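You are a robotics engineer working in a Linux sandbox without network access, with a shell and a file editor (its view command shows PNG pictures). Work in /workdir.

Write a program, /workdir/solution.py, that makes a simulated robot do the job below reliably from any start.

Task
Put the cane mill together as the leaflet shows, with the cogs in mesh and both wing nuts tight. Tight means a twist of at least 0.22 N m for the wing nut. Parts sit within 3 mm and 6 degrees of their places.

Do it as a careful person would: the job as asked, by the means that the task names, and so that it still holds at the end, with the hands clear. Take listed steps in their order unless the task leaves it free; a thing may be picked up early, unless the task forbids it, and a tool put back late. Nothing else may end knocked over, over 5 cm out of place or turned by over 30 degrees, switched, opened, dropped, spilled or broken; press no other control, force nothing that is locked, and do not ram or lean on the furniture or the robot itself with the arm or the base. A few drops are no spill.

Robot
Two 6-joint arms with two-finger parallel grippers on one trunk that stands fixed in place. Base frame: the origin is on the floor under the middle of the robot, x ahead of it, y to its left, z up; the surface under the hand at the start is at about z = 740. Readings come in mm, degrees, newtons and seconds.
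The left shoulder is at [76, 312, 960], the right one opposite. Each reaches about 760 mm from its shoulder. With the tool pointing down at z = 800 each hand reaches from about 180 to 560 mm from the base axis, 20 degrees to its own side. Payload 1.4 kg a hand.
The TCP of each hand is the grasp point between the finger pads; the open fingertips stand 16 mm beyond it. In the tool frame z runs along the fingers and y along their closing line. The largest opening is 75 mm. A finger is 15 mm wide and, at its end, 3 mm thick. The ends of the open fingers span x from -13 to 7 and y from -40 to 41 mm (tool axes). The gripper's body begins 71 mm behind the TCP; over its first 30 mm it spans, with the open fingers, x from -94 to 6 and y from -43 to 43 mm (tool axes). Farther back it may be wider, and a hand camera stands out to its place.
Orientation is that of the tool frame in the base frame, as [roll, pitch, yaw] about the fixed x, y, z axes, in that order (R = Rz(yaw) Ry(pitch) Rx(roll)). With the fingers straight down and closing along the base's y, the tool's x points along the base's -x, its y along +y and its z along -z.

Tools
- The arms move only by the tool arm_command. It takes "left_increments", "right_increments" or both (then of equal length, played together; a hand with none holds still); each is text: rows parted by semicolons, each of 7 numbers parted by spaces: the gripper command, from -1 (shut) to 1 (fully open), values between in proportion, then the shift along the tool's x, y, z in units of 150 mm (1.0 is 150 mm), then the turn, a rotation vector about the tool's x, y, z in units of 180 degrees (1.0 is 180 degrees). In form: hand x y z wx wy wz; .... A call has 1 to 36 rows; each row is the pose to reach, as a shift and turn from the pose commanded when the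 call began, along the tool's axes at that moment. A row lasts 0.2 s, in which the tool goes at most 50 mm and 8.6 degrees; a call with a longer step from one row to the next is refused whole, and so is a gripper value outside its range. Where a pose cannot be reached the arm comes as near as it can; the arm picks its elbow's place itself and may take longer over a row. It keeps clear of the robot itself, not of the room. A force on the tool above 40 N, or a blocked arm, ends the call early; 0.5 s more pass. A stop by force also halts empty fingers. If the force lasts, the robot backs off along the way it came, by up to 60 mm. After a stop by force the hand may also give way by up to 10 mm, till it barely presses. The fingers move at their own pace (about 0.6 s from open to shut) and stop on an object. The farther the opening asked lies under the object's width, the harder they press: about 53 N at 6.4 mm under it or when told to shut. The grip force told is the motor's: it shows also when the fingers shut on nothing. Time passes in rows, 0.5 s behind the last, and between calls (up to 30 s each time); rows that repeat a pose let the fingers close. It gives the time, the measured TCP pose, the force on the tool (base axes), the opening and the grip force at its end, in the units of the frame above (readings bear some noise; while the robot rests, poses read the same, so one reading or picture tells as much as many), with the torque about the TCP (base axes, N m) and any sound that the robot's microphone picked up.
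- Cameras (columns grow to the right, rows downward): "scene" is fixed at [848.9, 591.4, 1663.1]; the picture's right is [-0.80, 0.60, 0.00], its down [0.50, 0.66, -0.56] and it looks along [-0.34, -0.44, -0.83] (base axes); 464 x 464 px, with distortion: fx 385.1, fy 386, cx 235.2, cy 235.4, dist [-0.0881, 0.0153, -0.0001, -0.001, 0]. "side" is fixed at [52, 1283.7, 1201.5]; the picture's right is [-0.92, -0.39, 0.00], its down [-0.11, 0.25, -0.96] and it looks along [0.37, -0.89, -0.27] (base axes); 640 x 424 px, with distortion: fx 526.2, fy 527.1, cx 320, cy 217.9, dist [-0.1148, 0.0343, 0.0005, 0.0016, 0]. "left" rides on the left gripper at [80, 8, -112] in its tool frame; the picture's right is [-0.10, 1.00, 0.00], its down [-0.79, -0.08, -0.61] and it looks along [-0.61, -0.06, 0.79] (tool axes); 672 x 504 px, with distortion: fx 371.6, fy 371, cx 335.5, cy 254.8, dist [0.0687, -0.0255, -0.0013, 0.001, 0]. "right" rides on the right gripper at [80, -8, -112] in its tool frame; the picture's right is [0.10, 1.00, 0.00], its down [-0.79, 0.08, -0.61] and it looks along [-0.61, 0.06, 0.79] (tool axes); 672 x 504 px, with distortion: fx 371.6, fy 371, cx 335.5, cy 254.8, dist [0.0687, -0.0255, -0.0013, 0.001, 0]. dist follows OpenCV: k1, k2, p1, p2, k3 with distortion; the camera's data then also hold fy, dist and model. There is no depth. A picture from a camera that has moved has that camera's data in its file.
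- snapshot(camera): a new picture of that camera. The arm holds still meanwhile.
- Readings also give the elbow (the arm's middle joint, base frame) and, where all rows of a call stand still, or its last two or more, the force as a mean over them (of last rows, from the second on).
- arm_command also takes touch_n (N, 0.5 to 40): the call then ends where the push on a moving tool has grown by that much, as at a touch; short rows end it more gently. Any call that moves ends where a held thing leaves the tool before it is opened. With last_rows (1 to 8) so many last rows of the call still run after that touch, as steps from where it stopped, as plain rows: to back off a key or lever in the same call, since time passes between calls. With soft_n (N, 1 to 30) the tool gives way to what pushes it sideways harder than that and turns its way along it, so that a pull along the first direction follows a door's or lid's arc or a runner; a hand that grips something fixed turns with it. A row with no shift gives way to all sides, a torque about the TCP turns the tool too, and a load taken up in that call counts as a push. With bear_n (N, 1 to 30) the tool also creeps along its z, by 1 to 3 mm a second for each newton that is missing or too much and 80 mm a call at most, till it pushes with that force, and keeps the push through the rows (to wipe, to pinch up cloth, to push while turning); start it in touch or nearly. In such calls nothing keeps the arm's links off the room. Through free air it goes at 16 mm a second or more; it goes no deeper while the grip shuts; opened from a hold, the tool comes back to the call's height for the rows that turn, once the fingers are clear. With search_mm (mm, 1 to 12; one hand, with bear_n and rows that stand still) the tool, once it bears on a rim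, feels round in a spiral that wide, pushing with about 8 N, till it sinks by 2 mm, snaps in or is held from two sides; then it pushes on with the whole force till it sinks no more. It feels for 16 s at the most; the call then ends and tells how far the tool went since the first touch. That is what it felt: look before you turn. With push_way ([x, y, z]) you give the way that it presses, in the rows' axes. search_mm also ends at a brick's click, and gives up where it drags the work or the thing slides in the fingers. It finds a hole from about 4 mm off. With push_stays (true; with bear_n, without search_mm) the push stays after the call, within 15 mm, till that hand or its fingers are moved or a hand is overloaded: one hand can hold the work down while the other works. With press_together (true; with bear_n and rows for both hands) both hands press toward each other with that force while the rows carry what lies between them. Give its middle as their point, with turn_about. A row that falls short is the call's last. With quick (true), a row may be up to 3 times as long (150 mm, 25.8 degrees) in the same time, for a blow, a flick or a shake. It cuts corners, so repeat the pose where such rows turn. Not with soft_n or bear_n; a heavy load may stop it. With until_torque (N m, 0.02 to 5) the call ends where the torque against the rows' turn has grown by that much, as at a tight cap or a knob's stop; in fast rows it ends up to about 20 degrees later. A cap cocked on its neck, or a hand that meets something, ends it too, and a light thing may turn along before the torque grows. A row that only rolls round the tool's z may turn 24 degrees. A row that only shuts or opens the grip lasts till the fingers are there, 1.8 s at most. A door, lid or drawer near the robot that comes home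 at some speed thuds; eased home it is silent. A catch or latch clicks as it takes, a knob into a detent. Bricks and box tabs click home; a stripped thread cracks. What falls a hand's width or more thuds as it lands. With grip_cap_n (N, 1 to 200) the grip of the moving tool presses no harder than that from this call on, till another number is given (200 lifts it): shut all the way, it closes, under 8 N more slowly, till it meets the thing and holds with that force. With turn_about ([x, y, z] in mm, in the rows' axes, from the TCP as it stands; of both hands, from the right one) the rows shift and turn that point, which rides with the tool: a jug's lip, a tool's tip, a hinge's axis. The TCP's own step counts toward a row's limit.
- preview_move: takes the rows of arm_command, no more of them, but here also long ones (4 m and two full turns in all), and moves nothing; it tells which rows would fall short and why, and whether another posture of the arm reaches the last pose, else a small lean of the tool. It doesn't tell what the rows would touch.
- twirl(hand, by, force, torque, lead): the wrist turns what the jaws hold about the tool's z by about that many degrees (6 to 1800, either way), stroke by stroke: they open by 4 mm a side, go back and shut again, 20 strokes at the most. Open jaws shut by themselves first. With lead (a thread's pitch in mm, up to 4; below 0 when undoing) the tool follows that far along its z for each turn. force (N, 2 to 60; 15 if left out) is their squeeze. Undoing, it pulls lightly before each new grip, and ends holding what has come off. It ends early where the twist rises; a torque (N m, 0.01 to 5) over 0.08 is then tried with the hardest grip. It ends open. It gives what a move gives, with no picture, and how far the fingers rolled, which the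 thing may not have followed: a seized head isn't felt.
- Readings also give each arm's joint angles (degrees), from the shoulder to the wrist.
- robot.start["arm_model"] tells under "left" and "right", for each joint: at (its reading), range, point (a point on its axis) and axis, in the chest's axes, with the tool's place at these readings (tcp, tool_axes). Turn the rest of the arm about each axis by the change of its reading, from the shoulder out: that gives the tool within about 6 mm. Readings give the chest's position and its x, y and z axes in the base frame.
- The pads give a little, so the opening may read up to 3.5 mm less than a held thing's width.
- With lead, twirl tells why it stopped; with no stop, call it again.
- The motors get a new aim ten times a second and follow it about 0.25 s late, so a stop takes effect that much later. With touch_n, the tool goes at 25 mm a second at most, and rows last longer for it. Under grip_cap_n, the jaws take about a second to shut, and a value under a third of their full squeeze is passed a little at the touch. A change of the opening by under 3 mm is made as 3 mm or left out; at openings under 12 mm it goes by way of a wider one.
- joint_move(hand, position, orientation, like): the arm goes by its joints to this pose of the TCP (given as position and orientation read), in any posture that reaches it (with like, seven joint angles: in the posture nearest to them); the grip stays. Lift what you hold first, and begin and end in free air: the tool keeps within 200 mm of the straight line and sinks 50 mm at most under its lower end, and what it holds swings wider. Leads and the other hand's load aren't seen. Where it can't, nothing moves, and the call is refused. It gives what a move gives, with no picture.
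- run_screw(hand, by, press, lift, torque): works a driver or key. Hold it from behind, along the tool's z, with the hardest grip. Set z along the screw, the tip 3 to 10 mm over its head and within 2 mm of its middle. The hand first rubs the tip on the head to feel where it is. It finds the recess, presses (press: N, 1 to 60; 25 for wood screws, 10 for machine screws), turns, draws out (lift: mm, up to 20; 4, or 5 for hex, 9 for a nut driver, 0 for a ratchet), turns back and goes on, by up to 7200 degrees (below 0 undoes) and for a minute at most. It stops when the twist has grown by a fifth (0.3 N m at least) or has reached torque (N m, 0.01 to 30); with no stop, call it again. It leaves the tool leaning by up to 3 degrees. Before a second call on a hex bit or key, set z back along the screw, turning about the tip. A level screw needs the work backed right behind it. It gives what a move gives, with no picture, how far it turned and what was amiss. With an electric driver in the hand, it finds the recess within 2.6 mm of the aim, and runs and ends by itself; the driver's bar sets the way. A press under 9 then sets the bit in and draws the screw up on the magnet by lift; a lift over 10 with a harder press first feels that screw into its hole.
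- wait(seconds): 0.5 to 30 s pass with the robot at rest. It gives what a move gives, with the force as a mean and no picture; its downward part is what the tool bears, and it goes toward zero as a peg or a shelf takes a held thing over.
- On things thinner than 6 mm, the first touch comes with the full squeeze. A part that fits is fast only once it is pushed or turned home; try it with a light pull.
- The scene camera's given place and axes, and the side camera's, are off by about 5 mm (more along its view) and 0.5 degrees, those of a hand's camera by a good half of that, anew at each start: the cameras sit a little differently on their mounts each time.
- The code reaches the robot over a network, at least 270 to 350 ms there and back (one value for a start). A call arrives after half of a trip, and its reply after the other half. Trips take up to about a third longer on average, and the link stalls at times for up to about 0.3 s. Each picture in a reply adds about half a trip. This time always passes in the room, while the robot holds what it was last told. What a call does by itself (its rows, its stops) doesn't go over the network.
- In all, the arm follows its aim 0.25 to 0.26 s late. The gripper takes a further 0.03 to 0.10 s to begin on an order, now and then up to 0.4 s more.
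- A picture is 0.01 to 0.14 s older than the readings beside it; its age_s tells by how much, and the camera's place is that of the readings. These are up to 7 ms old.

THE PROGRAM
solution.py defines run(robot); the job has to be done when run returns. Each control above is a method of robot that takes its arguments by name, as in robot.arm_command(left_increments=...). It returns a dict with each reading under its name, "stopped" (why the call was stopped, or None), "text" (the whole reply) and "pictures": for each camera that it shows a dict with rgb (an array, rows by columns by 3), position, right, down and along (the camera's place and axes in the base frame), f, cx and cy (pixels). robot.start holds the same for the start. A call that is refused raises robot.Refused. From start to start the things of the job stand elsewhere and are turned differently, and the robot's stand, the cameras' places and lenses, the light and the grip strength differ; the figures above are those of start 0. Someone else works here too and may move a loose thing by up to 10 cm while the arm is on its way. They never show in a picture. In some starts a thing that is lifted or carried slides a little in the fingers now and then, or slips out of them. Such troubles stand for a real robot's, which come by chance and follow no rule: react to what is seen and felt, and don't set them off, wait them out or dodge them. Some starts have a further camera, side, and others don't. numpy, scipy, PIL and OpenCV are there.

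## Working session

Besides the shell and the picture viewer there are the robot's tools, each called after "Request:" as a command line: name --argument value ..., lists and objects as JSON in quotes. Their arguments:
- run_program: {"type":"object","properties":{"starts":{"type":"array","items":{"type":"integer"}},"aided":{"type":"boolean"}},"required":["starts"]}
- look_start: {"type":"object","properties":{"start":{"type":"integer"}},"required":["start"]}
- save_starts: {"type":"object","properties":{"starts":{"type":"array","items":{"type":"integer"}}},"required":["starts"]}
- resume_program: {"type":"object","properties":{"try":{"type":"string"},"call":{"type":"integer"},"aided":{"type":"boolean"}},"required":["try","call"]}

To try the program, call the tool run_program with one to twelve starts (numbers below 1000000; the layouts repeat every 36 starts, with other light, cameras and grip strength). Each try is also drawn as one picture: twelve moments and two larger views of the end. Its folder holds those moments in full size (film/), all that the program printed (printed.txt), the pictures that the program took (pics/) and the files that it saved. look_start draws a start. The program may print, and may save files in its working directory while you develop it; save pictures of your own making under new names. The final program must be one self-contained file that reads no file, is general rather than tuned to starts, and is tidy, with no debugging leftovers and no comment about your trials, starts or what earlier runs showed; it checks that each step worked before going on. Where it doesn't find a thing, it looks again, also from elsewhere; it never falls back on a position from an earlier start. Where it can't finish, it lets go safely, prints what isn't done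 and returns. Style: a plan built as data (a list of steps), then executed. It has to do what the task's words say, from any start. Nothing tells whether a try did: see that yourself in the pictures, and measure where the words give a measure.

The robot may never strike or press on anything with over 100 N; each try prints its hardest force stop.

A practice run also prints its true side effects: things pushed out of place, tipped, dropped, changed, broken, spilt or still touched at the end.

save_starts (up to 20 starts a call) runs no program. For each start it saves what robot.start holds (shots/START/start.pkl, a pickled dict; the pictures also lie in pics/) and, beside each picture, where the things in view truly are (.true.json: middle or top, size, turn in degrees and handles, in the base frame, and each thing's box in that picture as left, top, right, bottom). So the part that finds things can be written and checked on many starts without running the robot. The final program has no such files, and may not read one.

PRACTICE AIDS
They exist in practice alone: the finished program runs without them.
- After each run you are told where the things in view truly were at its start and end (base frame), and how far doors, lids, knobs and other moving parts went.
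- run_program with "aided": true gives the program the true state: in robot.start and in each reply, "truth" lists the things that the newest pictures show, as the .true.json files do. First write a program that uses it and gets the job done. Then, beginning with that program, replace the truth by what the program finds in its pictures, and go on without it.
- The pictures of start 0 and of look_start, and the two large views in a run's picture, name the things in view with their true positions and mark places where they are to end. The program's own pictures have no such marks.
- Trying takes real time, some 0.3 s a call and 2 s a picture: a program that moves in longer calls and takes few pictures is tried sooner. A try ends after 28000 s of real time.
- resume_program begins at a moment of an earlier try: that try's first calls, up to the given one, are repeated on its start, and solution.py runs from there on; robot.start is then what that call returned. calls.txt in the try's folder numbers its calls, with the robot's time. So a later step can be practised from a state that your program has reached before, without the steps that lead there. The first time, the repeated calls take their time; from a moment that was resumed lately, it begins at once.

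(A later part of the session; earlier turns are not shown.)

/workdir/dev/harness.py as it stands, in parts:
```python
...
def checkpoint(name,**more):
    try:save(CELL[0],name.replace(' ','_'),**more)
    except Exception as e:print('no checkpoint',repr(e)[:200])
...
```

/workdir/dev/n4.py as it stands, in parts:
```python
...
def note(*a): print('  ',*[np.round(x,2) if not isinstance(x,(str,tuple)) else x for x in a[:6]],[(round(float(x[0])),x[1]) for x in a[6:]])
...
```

```bash
cd /workdir/runs; d=$(ls -d 038*); cat $d/notes.txt | grep -v " slide" | cut -c1-130; cd ../dev; python3 build.py clean; diff ../solution_036.py ../solution.py
```

```text
    358 919 plan False right 22.7 [-0.1  3.4 -9.4] 0.0 0.0 11.0
    362 931 far 0.8 [ 573.3 -138.4  736.1]
    364 934 near 0.7 [ 572.9 -139.3  736.5]
    370 947 took 44.1 [-0.6  0.3 -6. ] [-0.8 -0.  -0.4]
    374 966 down [-1.  -0.4 -0.3] [-0.1  0.   0.1] F [-0.8 -2.3 -1.6]
    377 970 rests True [-0.9  2.2  0.2  0.5  0.1  0.3]
    377 970 plan True left 17.4 [ 0.2 -7.1 -7.1] 15.0 0.0 11.0
    381 986 far 0.7 [369.7  40.3 740.2]
    383 989 near 0.6 [369.8  40.  739.8]
    389 1002 took 44.1 [-1.2  0.2 -6.9] [ 0.4 -0.   1. ]
    389 1002 MODE 0
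    393 1014 staged [-0.9 -1.5 80.7] [0.4 0.5 0.4] F [-4.9  0.2 -5.7]
    397 1020 looked [-0.6  2.2 43.2] [ 0.4  0.2 -0.1] F [ 2.7 -0.9 -2.6]
    398 1025 aimed 0.0 [ 0.3  1.2 43.7] [ 0.  -0.1 -0.1] F [ 1.9  0.2 -4. ]
    399 1028 sunk [ 0.2  0.8 33.2] [-0.9  0.2 -0. ] F [-1.9  0.5 -4.6]
    400 1030 pressed [-1.6 -0.3 14.5] [-2.5  1.2  0.1] F [-0.6 -0.3 -1.3]
    401 1032 home [ 1.3 -0.6  6.3] [-0.1 -0.5 -0.2] F [ 3.1 -0.7  2.4]
    403 1032 stuck [-0.3  0.8  7.9] [-0.5 -3.4  0.1] F [ 3.1 -0.7  2.4]
    405 1038 home [-3.3  1.2 -0.8] [0.4 0.5 0.3] F [4.  1.5 8.3]
    405 1038 RESULT 0 True 189
[(0, True)]
real 189 cpu 15 MB 248
undefined set()
never used {'_', '_eye', '__call__', '__matmul__', 'run'}
unused in edges {'_eye'}
long lines []
2509 lines
1385,1386c1385,1389
<     def watch(self, arm, poses, sights):
<         """Places the other hand's camera where it shows the sights (things) while this arm goes to the poses."""
---
>     def watch(self, arm, poses, sights, partner=None):
>         """Places the other hand's camera where it shows the sights (things) while this arm goes to the poses.
> 
>         Its line of sight is to cross that of this arm's camera, or else that of the partner view.
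>         """
1389c1392
<         scene, view = self.besides(arm.held) + limbs[:3], View(eye.first_picture)
---
>         scene, view = self.besides(arm.held) + limbs[:3] + sights * bool(partner), View(eye.first_picture)
1392c1395
<         own_sight = (poses[0] @ arm.mount).p - middle
---
>         own_sight = (partner.pose if partner else poses[0] @ arm.mount).p - middle
1415c1418
<     def look(self, arm, unsure=()):
---
>     def look(self, arm, unsure=(), earlier=()):
1418c1421
<         Also corrects those of the unsure things, each within its spread.
---
>         Also corrects those of the unsure things, each within its spread. Earlier views of the same state count too.
1426a1430
>         views += earlier
2096a2101,2119
> def look_over(cell, arm, step, seat, again):
>     """Holds the thing close over its seat and looks how it stands to that.
> 
>     The beam hides the mill from the camera of its own hand, so after a miss the other one looks from two sides.
>     """
>     over = shifted_goal(cell, step, seat).shifted(UP * (step.entry + 10))
>     arm.slide(over @ arm.grasp.inv(), 30, rest=2, learn=False)
>     first = cell.look(arm, receivers(cell, step))[1:]
>     if again and first and step.kind == "beam":
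>         cell.watch(arm, [arm.tool, seat @ arm.grasp.inv()], [arm.held], *first)
>         cell.look(arm, earlier=first)
> 
> 
> def settle(thing):
>     """Takes a landmark to stand flat on its seat, and only half as far from the middle of it as it seems."""
>     if thing.kind in LANDMARKS:
>         thing.pose = upright(*(thing.pose.p + thing.seat.p)[:2] / 2, thing.seat.p[2], thing.pose.yaw)
> 
> 
2127,2129c2150
<         over = shifted_goal(cell, step, seat).shifted(UP * (step.entry + 10))
<         arm.slide(over @ arm.grasp.inv(), 30, rest=2, learn=False)
<         cell.look(arm, receivers(cell, step))
---
>         look_over(cell, arm, step, seat, count > 0)
2225,2226c2246
<                 if thing.kind in LANDMARKS:
<                     thing.pose = upright(*(thing.pose.p + seat.p)[:2] / 2, seat.p[2], thing.pose.yaw)
---
>                 settle(thing)
2281a2302
>         settle(thing)
```

```bash
cd /workdir/dev; timeout 90 python3 t6.py 0 2>&1 | tail -4 | cut -c1-200; python3 build.py clean; cp ../solution.py ../solution_039.py; grep -c "note(\|checkpoint(" ../solution.py
```

```text
    21 0 sunk [ 0.6 -0.6  7.1] [-0.6 -0.2  0. ] F [-0.2  0.8  0.1]
    22 0 pressed [ 1.6 -1.6  3.1] [-0.9 -0.5  0. ] F [-0.2  0.8  0.1]
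    23 0 home [ 1.   0.5 -1.4] [-0.1 -0.  -0.1] F [-0.2  0.8  0.1]
    27 0 left [0. 0. 0. 0. 0. 0.] 0.7 0.6 0.6 0.6 0.6 0.6
undefined set()
never used {'__call__', '__matmul__', '_eye', 'run', '_'}
unused in edges {'_eye'}
long lines []
2509 lines
0
```

Request:
run_program --starts '[331,344,357,370]'

```text
start 331: the program ran to its end; ended at 2317 s after 920 calls; force stops 0; side effects: none; picture: runs/039_start331/film.png
truly, at the start (base frame, mm): brass bush middle [480.0, 359.0, 749.0], turned -98.0 degrees; brass bush middle [555.0, 370.0, 749.0], turned -102.0 degrees; brass bush middle [677.0, 340.0, 749.0], turned -60.0 degrees; brass bush middle [428.0, 438.0, 749.0], turned -88.0 degrees; brass bush middle [500.0, 437.0, 749.0], turned -91.0 degrees; brass bush middle [615.0, 402.0, 749.0], turned -94.0 degrees; long drive roller middle [507.0, 278.0, 819.0], turned -97.0 degrees; side roller middle [420.0, 289.0, 803.0], turned -97.0 degrees; side roller middle [594.0, 266.0, 803.0], turned -97.0 degrees; mill post middle [432.0, 386.0, 781.0], turned -94.0 degrees; mill post middle [585.0, 483.0, 781.0], turned -58.0 degrees; green top beam middle [504.0, -149.0, 749.0], turned -4.0 degrees; cane guide middle [676.0, -289.0, 771.0], turned -124.0 degrees; juice strainer middle [439.0, -371.0, 752.0], turned -91.0 degrees; red crank middle [521.0, -231.0, 761.0], turned 16.0 degrees; crank grip middle [517.0, -402.0, 763.0], turned -65.0 degrees
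truly, at the end (base frame, mm): brass bush middle [520.0, 39.0, 873.0], turned -132.0 degrees; brass bush middle [520.0, 92.0, 873.0], turned -80.0 degrees; brass bush middle [520.0, -12.0, 873.0], turned -137.0 degrees; brass bush middle [519.0, 92.0, 773.0], turned -132.0 degrees; brass bush middle [520.0, -11.0, 773.0], turned -139.0 degrees; long drive roller middle [521.0, 40.0, 840.0], turned -89.0 degrees; side roller middle [520.0, -11.0, 824.0], turned -136.0 degrees; side roller middle [520.0, 92.0, 824.0], turned -104.0 degrees; mill post middle [521.0, -72.0, 815.0], turned -89.0 degrees; mill post middle [519.0, 153.0, 815.0], turned -89.0 degrees; green top beam middle [520.0, 39.0, 865.0], turned 90.0 degrees; cane guide middle [476.0, 14.0, 805.0], turned -90.0 degrees; juice strainer middle [466.0, 86.0, 776.0], turned -42.0 degrees; red crank middle [521.0, -18.0, 917.0], turned -89.0 degrees; crank grip middle [521.0, -80.0, 929.0], turned -18.0 degrees; wing nut middle [520.0, 152.0, 884.0], turned -17.0 degrees
right wing nut tight: it holds a twist that reads 0.51 N m
left wing nut tight: it holds a twist that reads 0.52 N m
crank: the crank is not where it was
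The cane mill is together.

start 344: the program ran to its end; ended at 2541 s after 1027 calls; force stops 0; side effects: none; picture: runs/039_start344/film.png
truly, at the start (base frame, mm): brass bush middle [505.0, 365.0, 749.0], turned -102.0 degrees; brass bush middle [571.0, 352.0, 749.0], turned -96.0 degrees; brass bush middle [672.0, 261.0, 749.0], turned -104.0 degrees; brass bush middle [378.0, 455.0, 749.0], turned -73.0 degrees; brass bush middle [441.0, 455.0, 749.0], turned -59.0 degrees; brass bush middle [729.0, 377.0, 749.0], turned -101.0 degrees; long drive roller middle [495.0, 281.0, 819.0], turned -94.0 degrees; side roller middle [407.0, 287.0, 803.0], turned -94.0 degrees; side roller middle [583.0, 276.0, 803.0], turned -94.0 degrees; mill post middle [630.0, 365.0, 781.0], turned -101.0 degrees; mill post middle [705.0, 483.0, 781.0], turned -86.0 degrees; green top beam middle [561.0, -152.0, 749.0], turned 12.0 degrees; cane guide middle [708.0, -353.0, 771.0], turned -59.0 degrees; juice strainer middle [500.0, -375.0, 752.0], turned -58.0 degrees; red crank middle [591.0, -259.0, 761.0], turned 9.0 degrees; crank grip middle [490.0, -453.0, 763.0], turned -120.0 degrees
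truly, at the end (base frame, mm): brass bush middle [520.0, -12.0, 773.0], turned -125.0 degrees; brass bush middle [520.0, -12.0, 873.0], turned -144.0 degrees; brass bush middle [520.0, 40.0, 873.0], turned -135.0 degrees; brass bush middle [520.0, 92.0, 773.0], turned -121.0 degrees; brass bush middle [520.0, 41.0, 774.0], turned -106.0 degrees; brass bush middle [520.0, 92.0, 873.0], turned -135.0 degrees; long drive roller middle [520.0, 40.0, 841.0], turned -90.0 degrees; side roller middle [519.0, 92.0, 824.0], turned -105.0 degrees; side roller middle [520.0, -12.0, 824.0], turned 14.0 degrees; mill post middle [520.0, -72.0, 815.0], turned -88.0 degrees; mill post middle [520.0, 153.0, 815.0], turned -90.0 degrees; green top beam middle [520.0, 40.0, 865.0], turned 90.0 degrees; cane guide middle [476.0, 14.0, 805.0], turned -90.0 degrees; juice strainer middle [466.0, 85.0, 776.0], turned -5.0 degrees; red crank middle [520.0, -19.0, 916.0], turned -90.0 degrees; crank grip middle [520.0, -80.0, 927.0], turned -79.0 degrees
right roller: the side roller has slipped out of the fingers
right roller: the side roller has slipped out of the fingers
right wing nut tight: it holds a twist that reads 0.51 N m
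left wing nut tight: it holds a twist that reads 0.53 N m
The cane mill is together.

start 357: the program ran to its end; ended at 2085 s after 863 calls; force stops 0; side effects: none; picture: runs/039_start357/film.png
truly, at the start (base frame, mm): brass bush middle [381.0, 360.0, 749.0], turned -115.0 degrees; brass bush middle [478.0, 365.0, 749.0], turned -66.0 degrees; brass bush middle [629.0, 372.0, 749.0], turned -102.0 degrees; brass bush middle [351.0, 434.0, 749.0], turned -58.0 degrees; brass bush middle [436.0, 442.0, 749.0], turned -121.0 degrees; brass bush middle [679.0, 414.0, 749.0], turned -90.0 degrees; long drive roller middle [485.0, 250.0, 819.0], turned -106.0 degrees; side roller middle [400.0, 274.0, 803.0], turned -106.0 degrees; side roller middle [570.0, 226.0, 803.0], turned -106.0 degrees; mill post middle [516.0, 527.0, 781.0], turned -119.0 degrees; mill post middle [509.0, 435.0, 781.0], turned -80.0 degrees; green top beam middle [513.0, -162.0, 749.0], turned -3.0 degrees; cane guide middle [618.0, -322.0, 771.0], turned -116.0 degrees; juice strainer middle [533.0, -335.0, 752.0], turned -121.0 degrees; red crank middle [558.0, -237.0, 761.0], turned -15.0 degrees; crank grip middle [474.0, -313.0, 763.0], turned -95.0 degrees
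truly, at the end (base frame, mm): brass bush middle [519.0, 93.0, 773.0], turned -146.0 degrees; brass bush middle [520.0, -11.0, 873.0], turned -106.0 degrees; brass bush middle [519.0, 40.0, 873.0], turned -139.0 degrees; brass bush middle [520.0, -12.0, 773.0], turned -101.0 degrees; brass bush middle [519.0, 40.0, 773.0], turned -172.0 degrees; brass bush middle [519.0, 93.0, 873.0], turned -121.0 degrees; long drive roller middle [519.0, 40.0, 840.0], turned -89.0 degrees; side roller middle [520.0, -11.0, 824.0], turned -132.0 degrees; side roller middle [520.0, 93.0, 824.0], turned -133.0 degrees; mill post middle [519.0, 152.0, 815.0], turned -180.0 degrees; mill post middle [521.0, -72.0, 815.0], turned -90.0 degrees; green top beam middle [519.0, 40.0, 865.0], turned 90.0 degrees; cane guide middle [476.0, 14.0, 805.0], turned -90.0 degrees; juice strainer middle [466.0, 85.0, 776.0], turned -71.0 degrees; red crank middle [520.0, -18.0, 917.0], turned -89.0 degrees; crank grip middle [520.0, -80.0, 928.0], turned -66.0 degrees
right wing nut tight: it holds a twist that reads 0.53 N m
left wing nut tight: it holds a twist that reads 0.52 N m
The cane mill is together.

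start 370: the program ran to its end; ended at 2264 s after 921 calls; force stops 0; side effects: none; picture: runs/039_start370/film.png
truly, at the start (base frame, mm): brass bush middle [372.0, 242.0, 749.0], turned -98.0 degrees; brass bush middle [469.0, 345.0, 749.0], turned -121.0 degrees; brass bush middle [531.0, 371.0, 749.0], turned -87.0 degrees; brass bush middle [364.0, 304.0, 749.0], turned -83.0 degrees; brass bush middle [581.0, 367.0, 749.0], turned -102.0 degrees; brass bush middle [736.0, 381.0, 749.0], turned -77.0 degrees; long drive roller middle [531.0, 235.0, 819.0], turned -88.0 degrees; side roller middle [443.0, 233.0, 803.0], turned -88.0 degrees; side roller middle [619.0, 237.0, 803.0], turned -88.0 degrees; mill post middle [433.0, 450.0, 781.0], turned -127.0 degrees; mill post middle [709.0, 435.0, 781.0], turned -115.0 degrees; green top beam middle [490.0, -158.0, 749.0], turned -7.0 degrees; cane guide middle [658.0, -351.0, 771.0], turned -70.0 degrees; juice strainer middle [571.0, -332.0, 752.0], turned -113.0 degrees; red crank middle [553.0, -261.0, 761.0], turned 4.0 degrees; crank grip middle [578.0, -398.0, 763.0], turned -76.0 degrees
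truly, at the end (base frame, mm): brass bush middle [520.0, -11.0, 873.0], turned -116.0 degrees; brass bush middle [520.0, 92.0, 773.0], turned -151.0 degrees; brass bush middle [520.0, 40.0, 873.0], turned -104.0 degrees; brass bush middle [520.0, 93.0, 873.0], turned -102.0 degrees; long drive roller middle [520.0, 40.0, 841.0], turned -90.0 degrees; side roller middle [520.0, -11.0, 824.0], turned -104.0 degrees; side roller middle [519.0, 93.0, 824.0], turned -100.0 degrees; mill post middle [520.0, -72.0, 815.0], turned -180.0 degrees; mill post middle [519.0, 153.0, 815.0], turned -90.0 degrees; green top beam middle [520.0, 40.0, 865.0], turned 90.0 degrees; cane guide middle [476.0, 14.0, 805.0], turned -89.0 degrees; juice strainer middle [465.0, 85.0, 776.0], turned -71.0 degrees; red crank middle [519.0, -19.0, 917.0], turned -90.0 degrees; crank grip middle [519.0, -80.0, 928.0], turned -36.0 degrees; wing nut middle [520.0, 152.0, 884.0], turned -15.0 degrees; wing nut middle [520.0, -72.0, 884.0], turned -152.0 degrees
right wing nut tight: it holds a twist that reads 0.58 N m
left wing nut tight: it holds a twist that reads 0.52 N m
The cane mill is together.
```

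```bash
cd /workdir/dev; cmp ../solution.py ../runs/039_start331/solution.py && echo same; cat > e9.py <<'E'
import cv2,glob,numpy as np
ims=[]
for r in ('036_start253','036_start266','036_start305','039_start331','039_start344','039_start357','039_start370'):
    im=cv2.imread(sorted(glob.glob(f'/workdir/runs/{r}/film/*.png'))[-1]);im=cv2.resize(im,(464,464));cv2.putText(im,r,(4,16),0,.6,(0,255,255),2);ims.append(im)
ims+=[0*ims[0]]*2
cv2.imwrite('m1.png',np.vstack([np.hstack(ims[i:i+3]) for i in (0,3,6)]))
ims=[]
for r in ('039_start331','039_start370'):
    fs=sorted(glob.glob(f'/workdir/runs/{r}/pics/*.png'),key=lambda f:int(f.split('/')[-1].split('_')[0]))
    fs=[f for f in fs if 125<=int(f.split('/')[-1].split('_')[0])<=215][::3][:12]
    for f in fs:
        im=cv2.resize(cv2.imread(f),(350,262),interpolation=cv2.INTER_AREA);cv2.putText(im,r[-3:]+' '+f.split('/')[-1][:-4],(4,16),0,.5,(0,255,255),1);ims.append(im)
    ims+=[0*ims[0]]*(-len(ims)%4)
cv2.imwrite('m2.png',np.vstack([np.hstack(ims[i:i+4]) for i in range(0,len(ims),4)]))
E
python3 e9.py
```

```text
same
```

View /workdir/dev/m1.png

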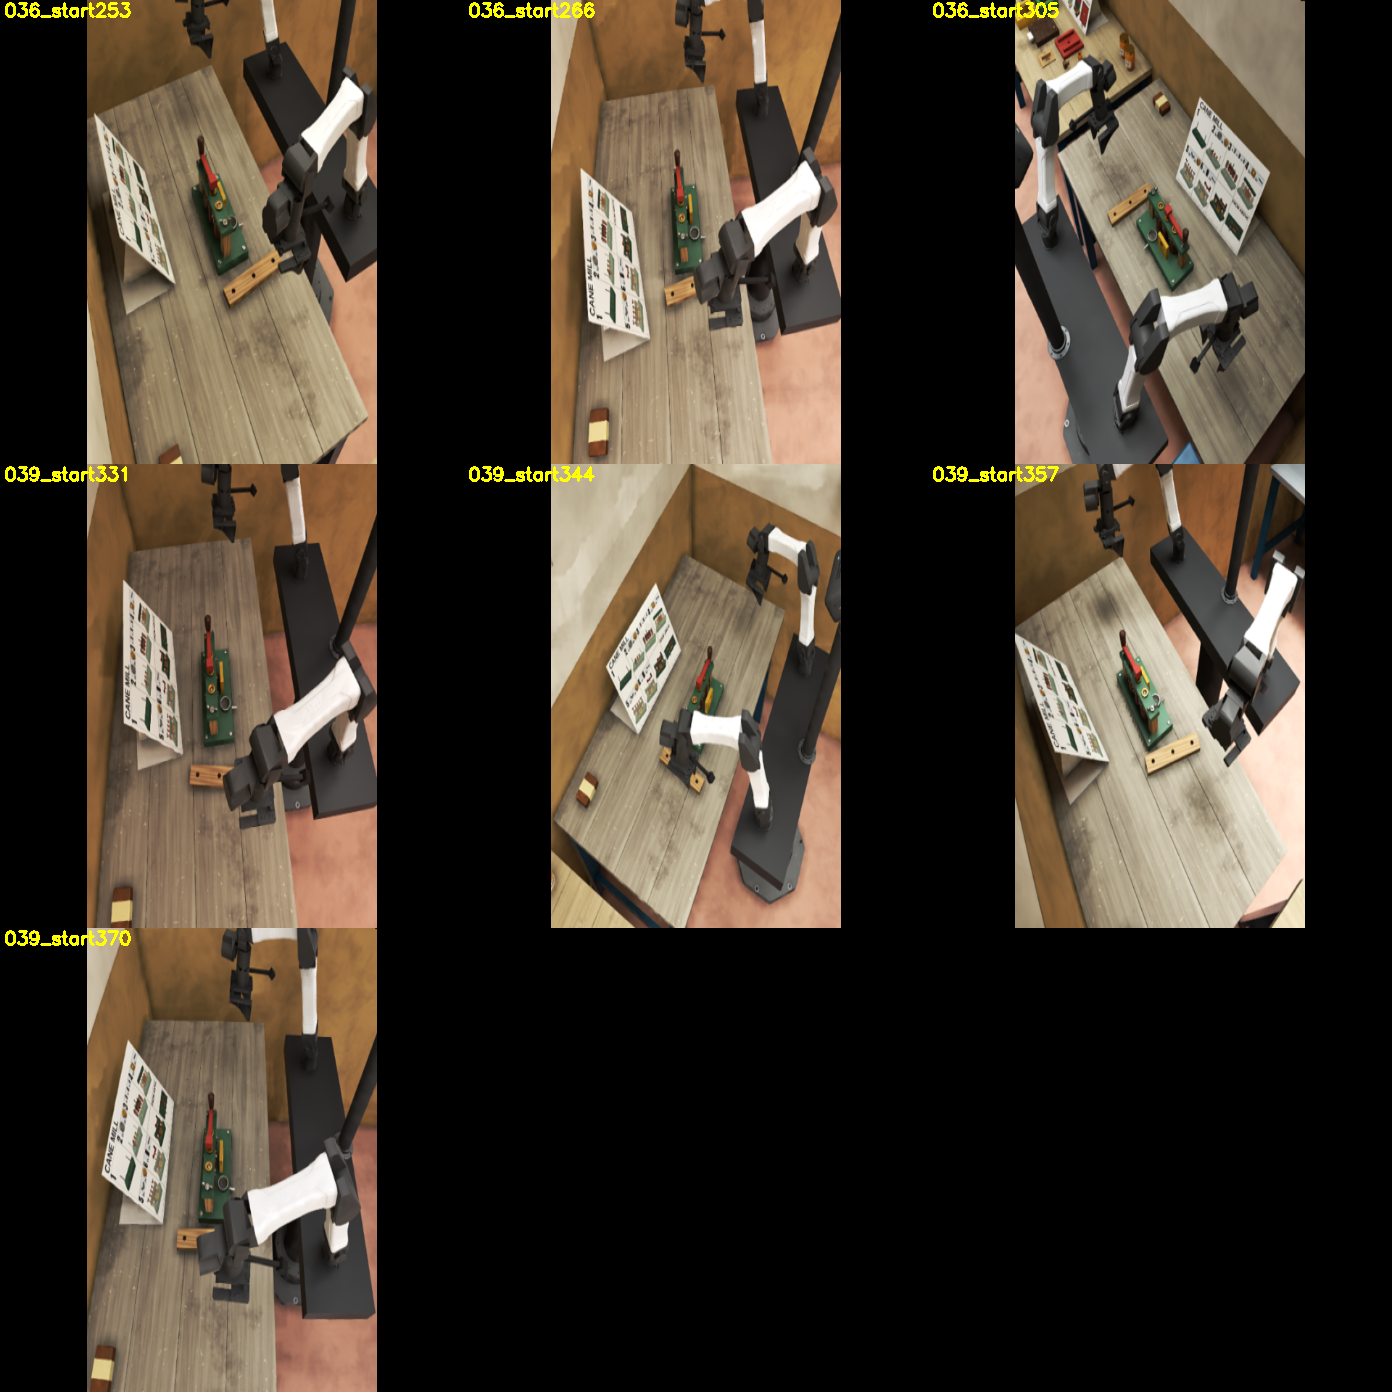

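View /workdir/dev/m2.png

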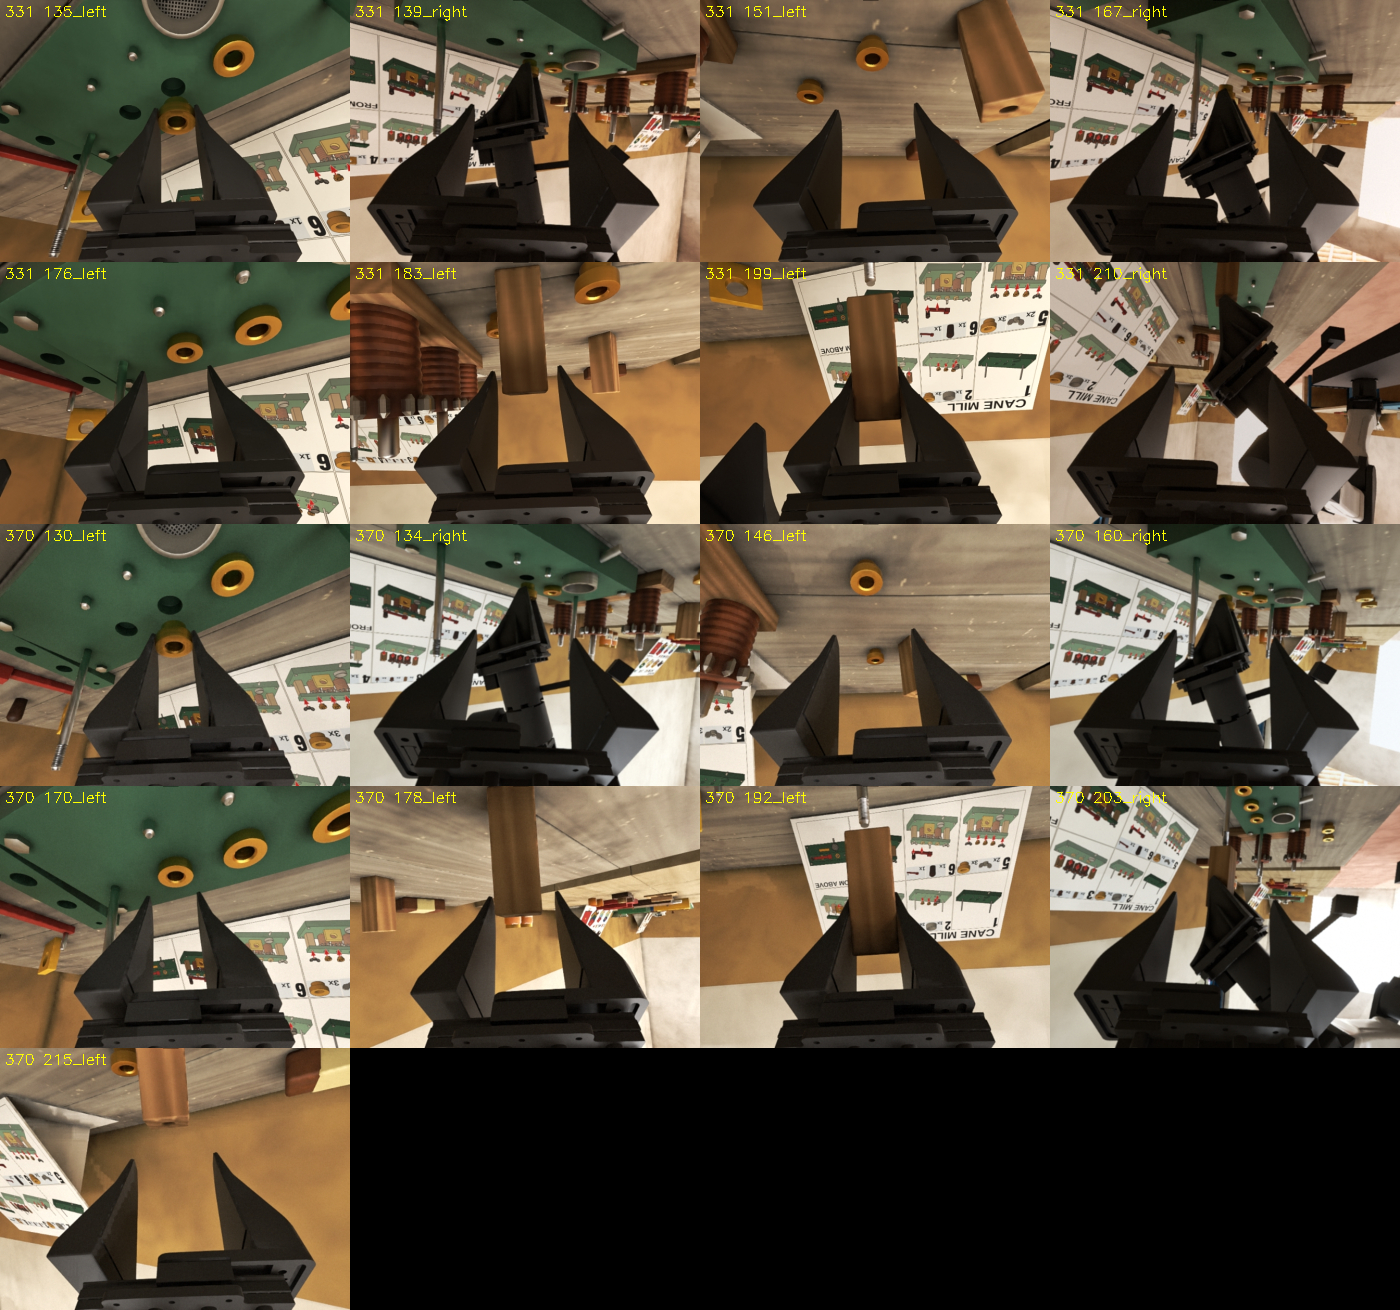

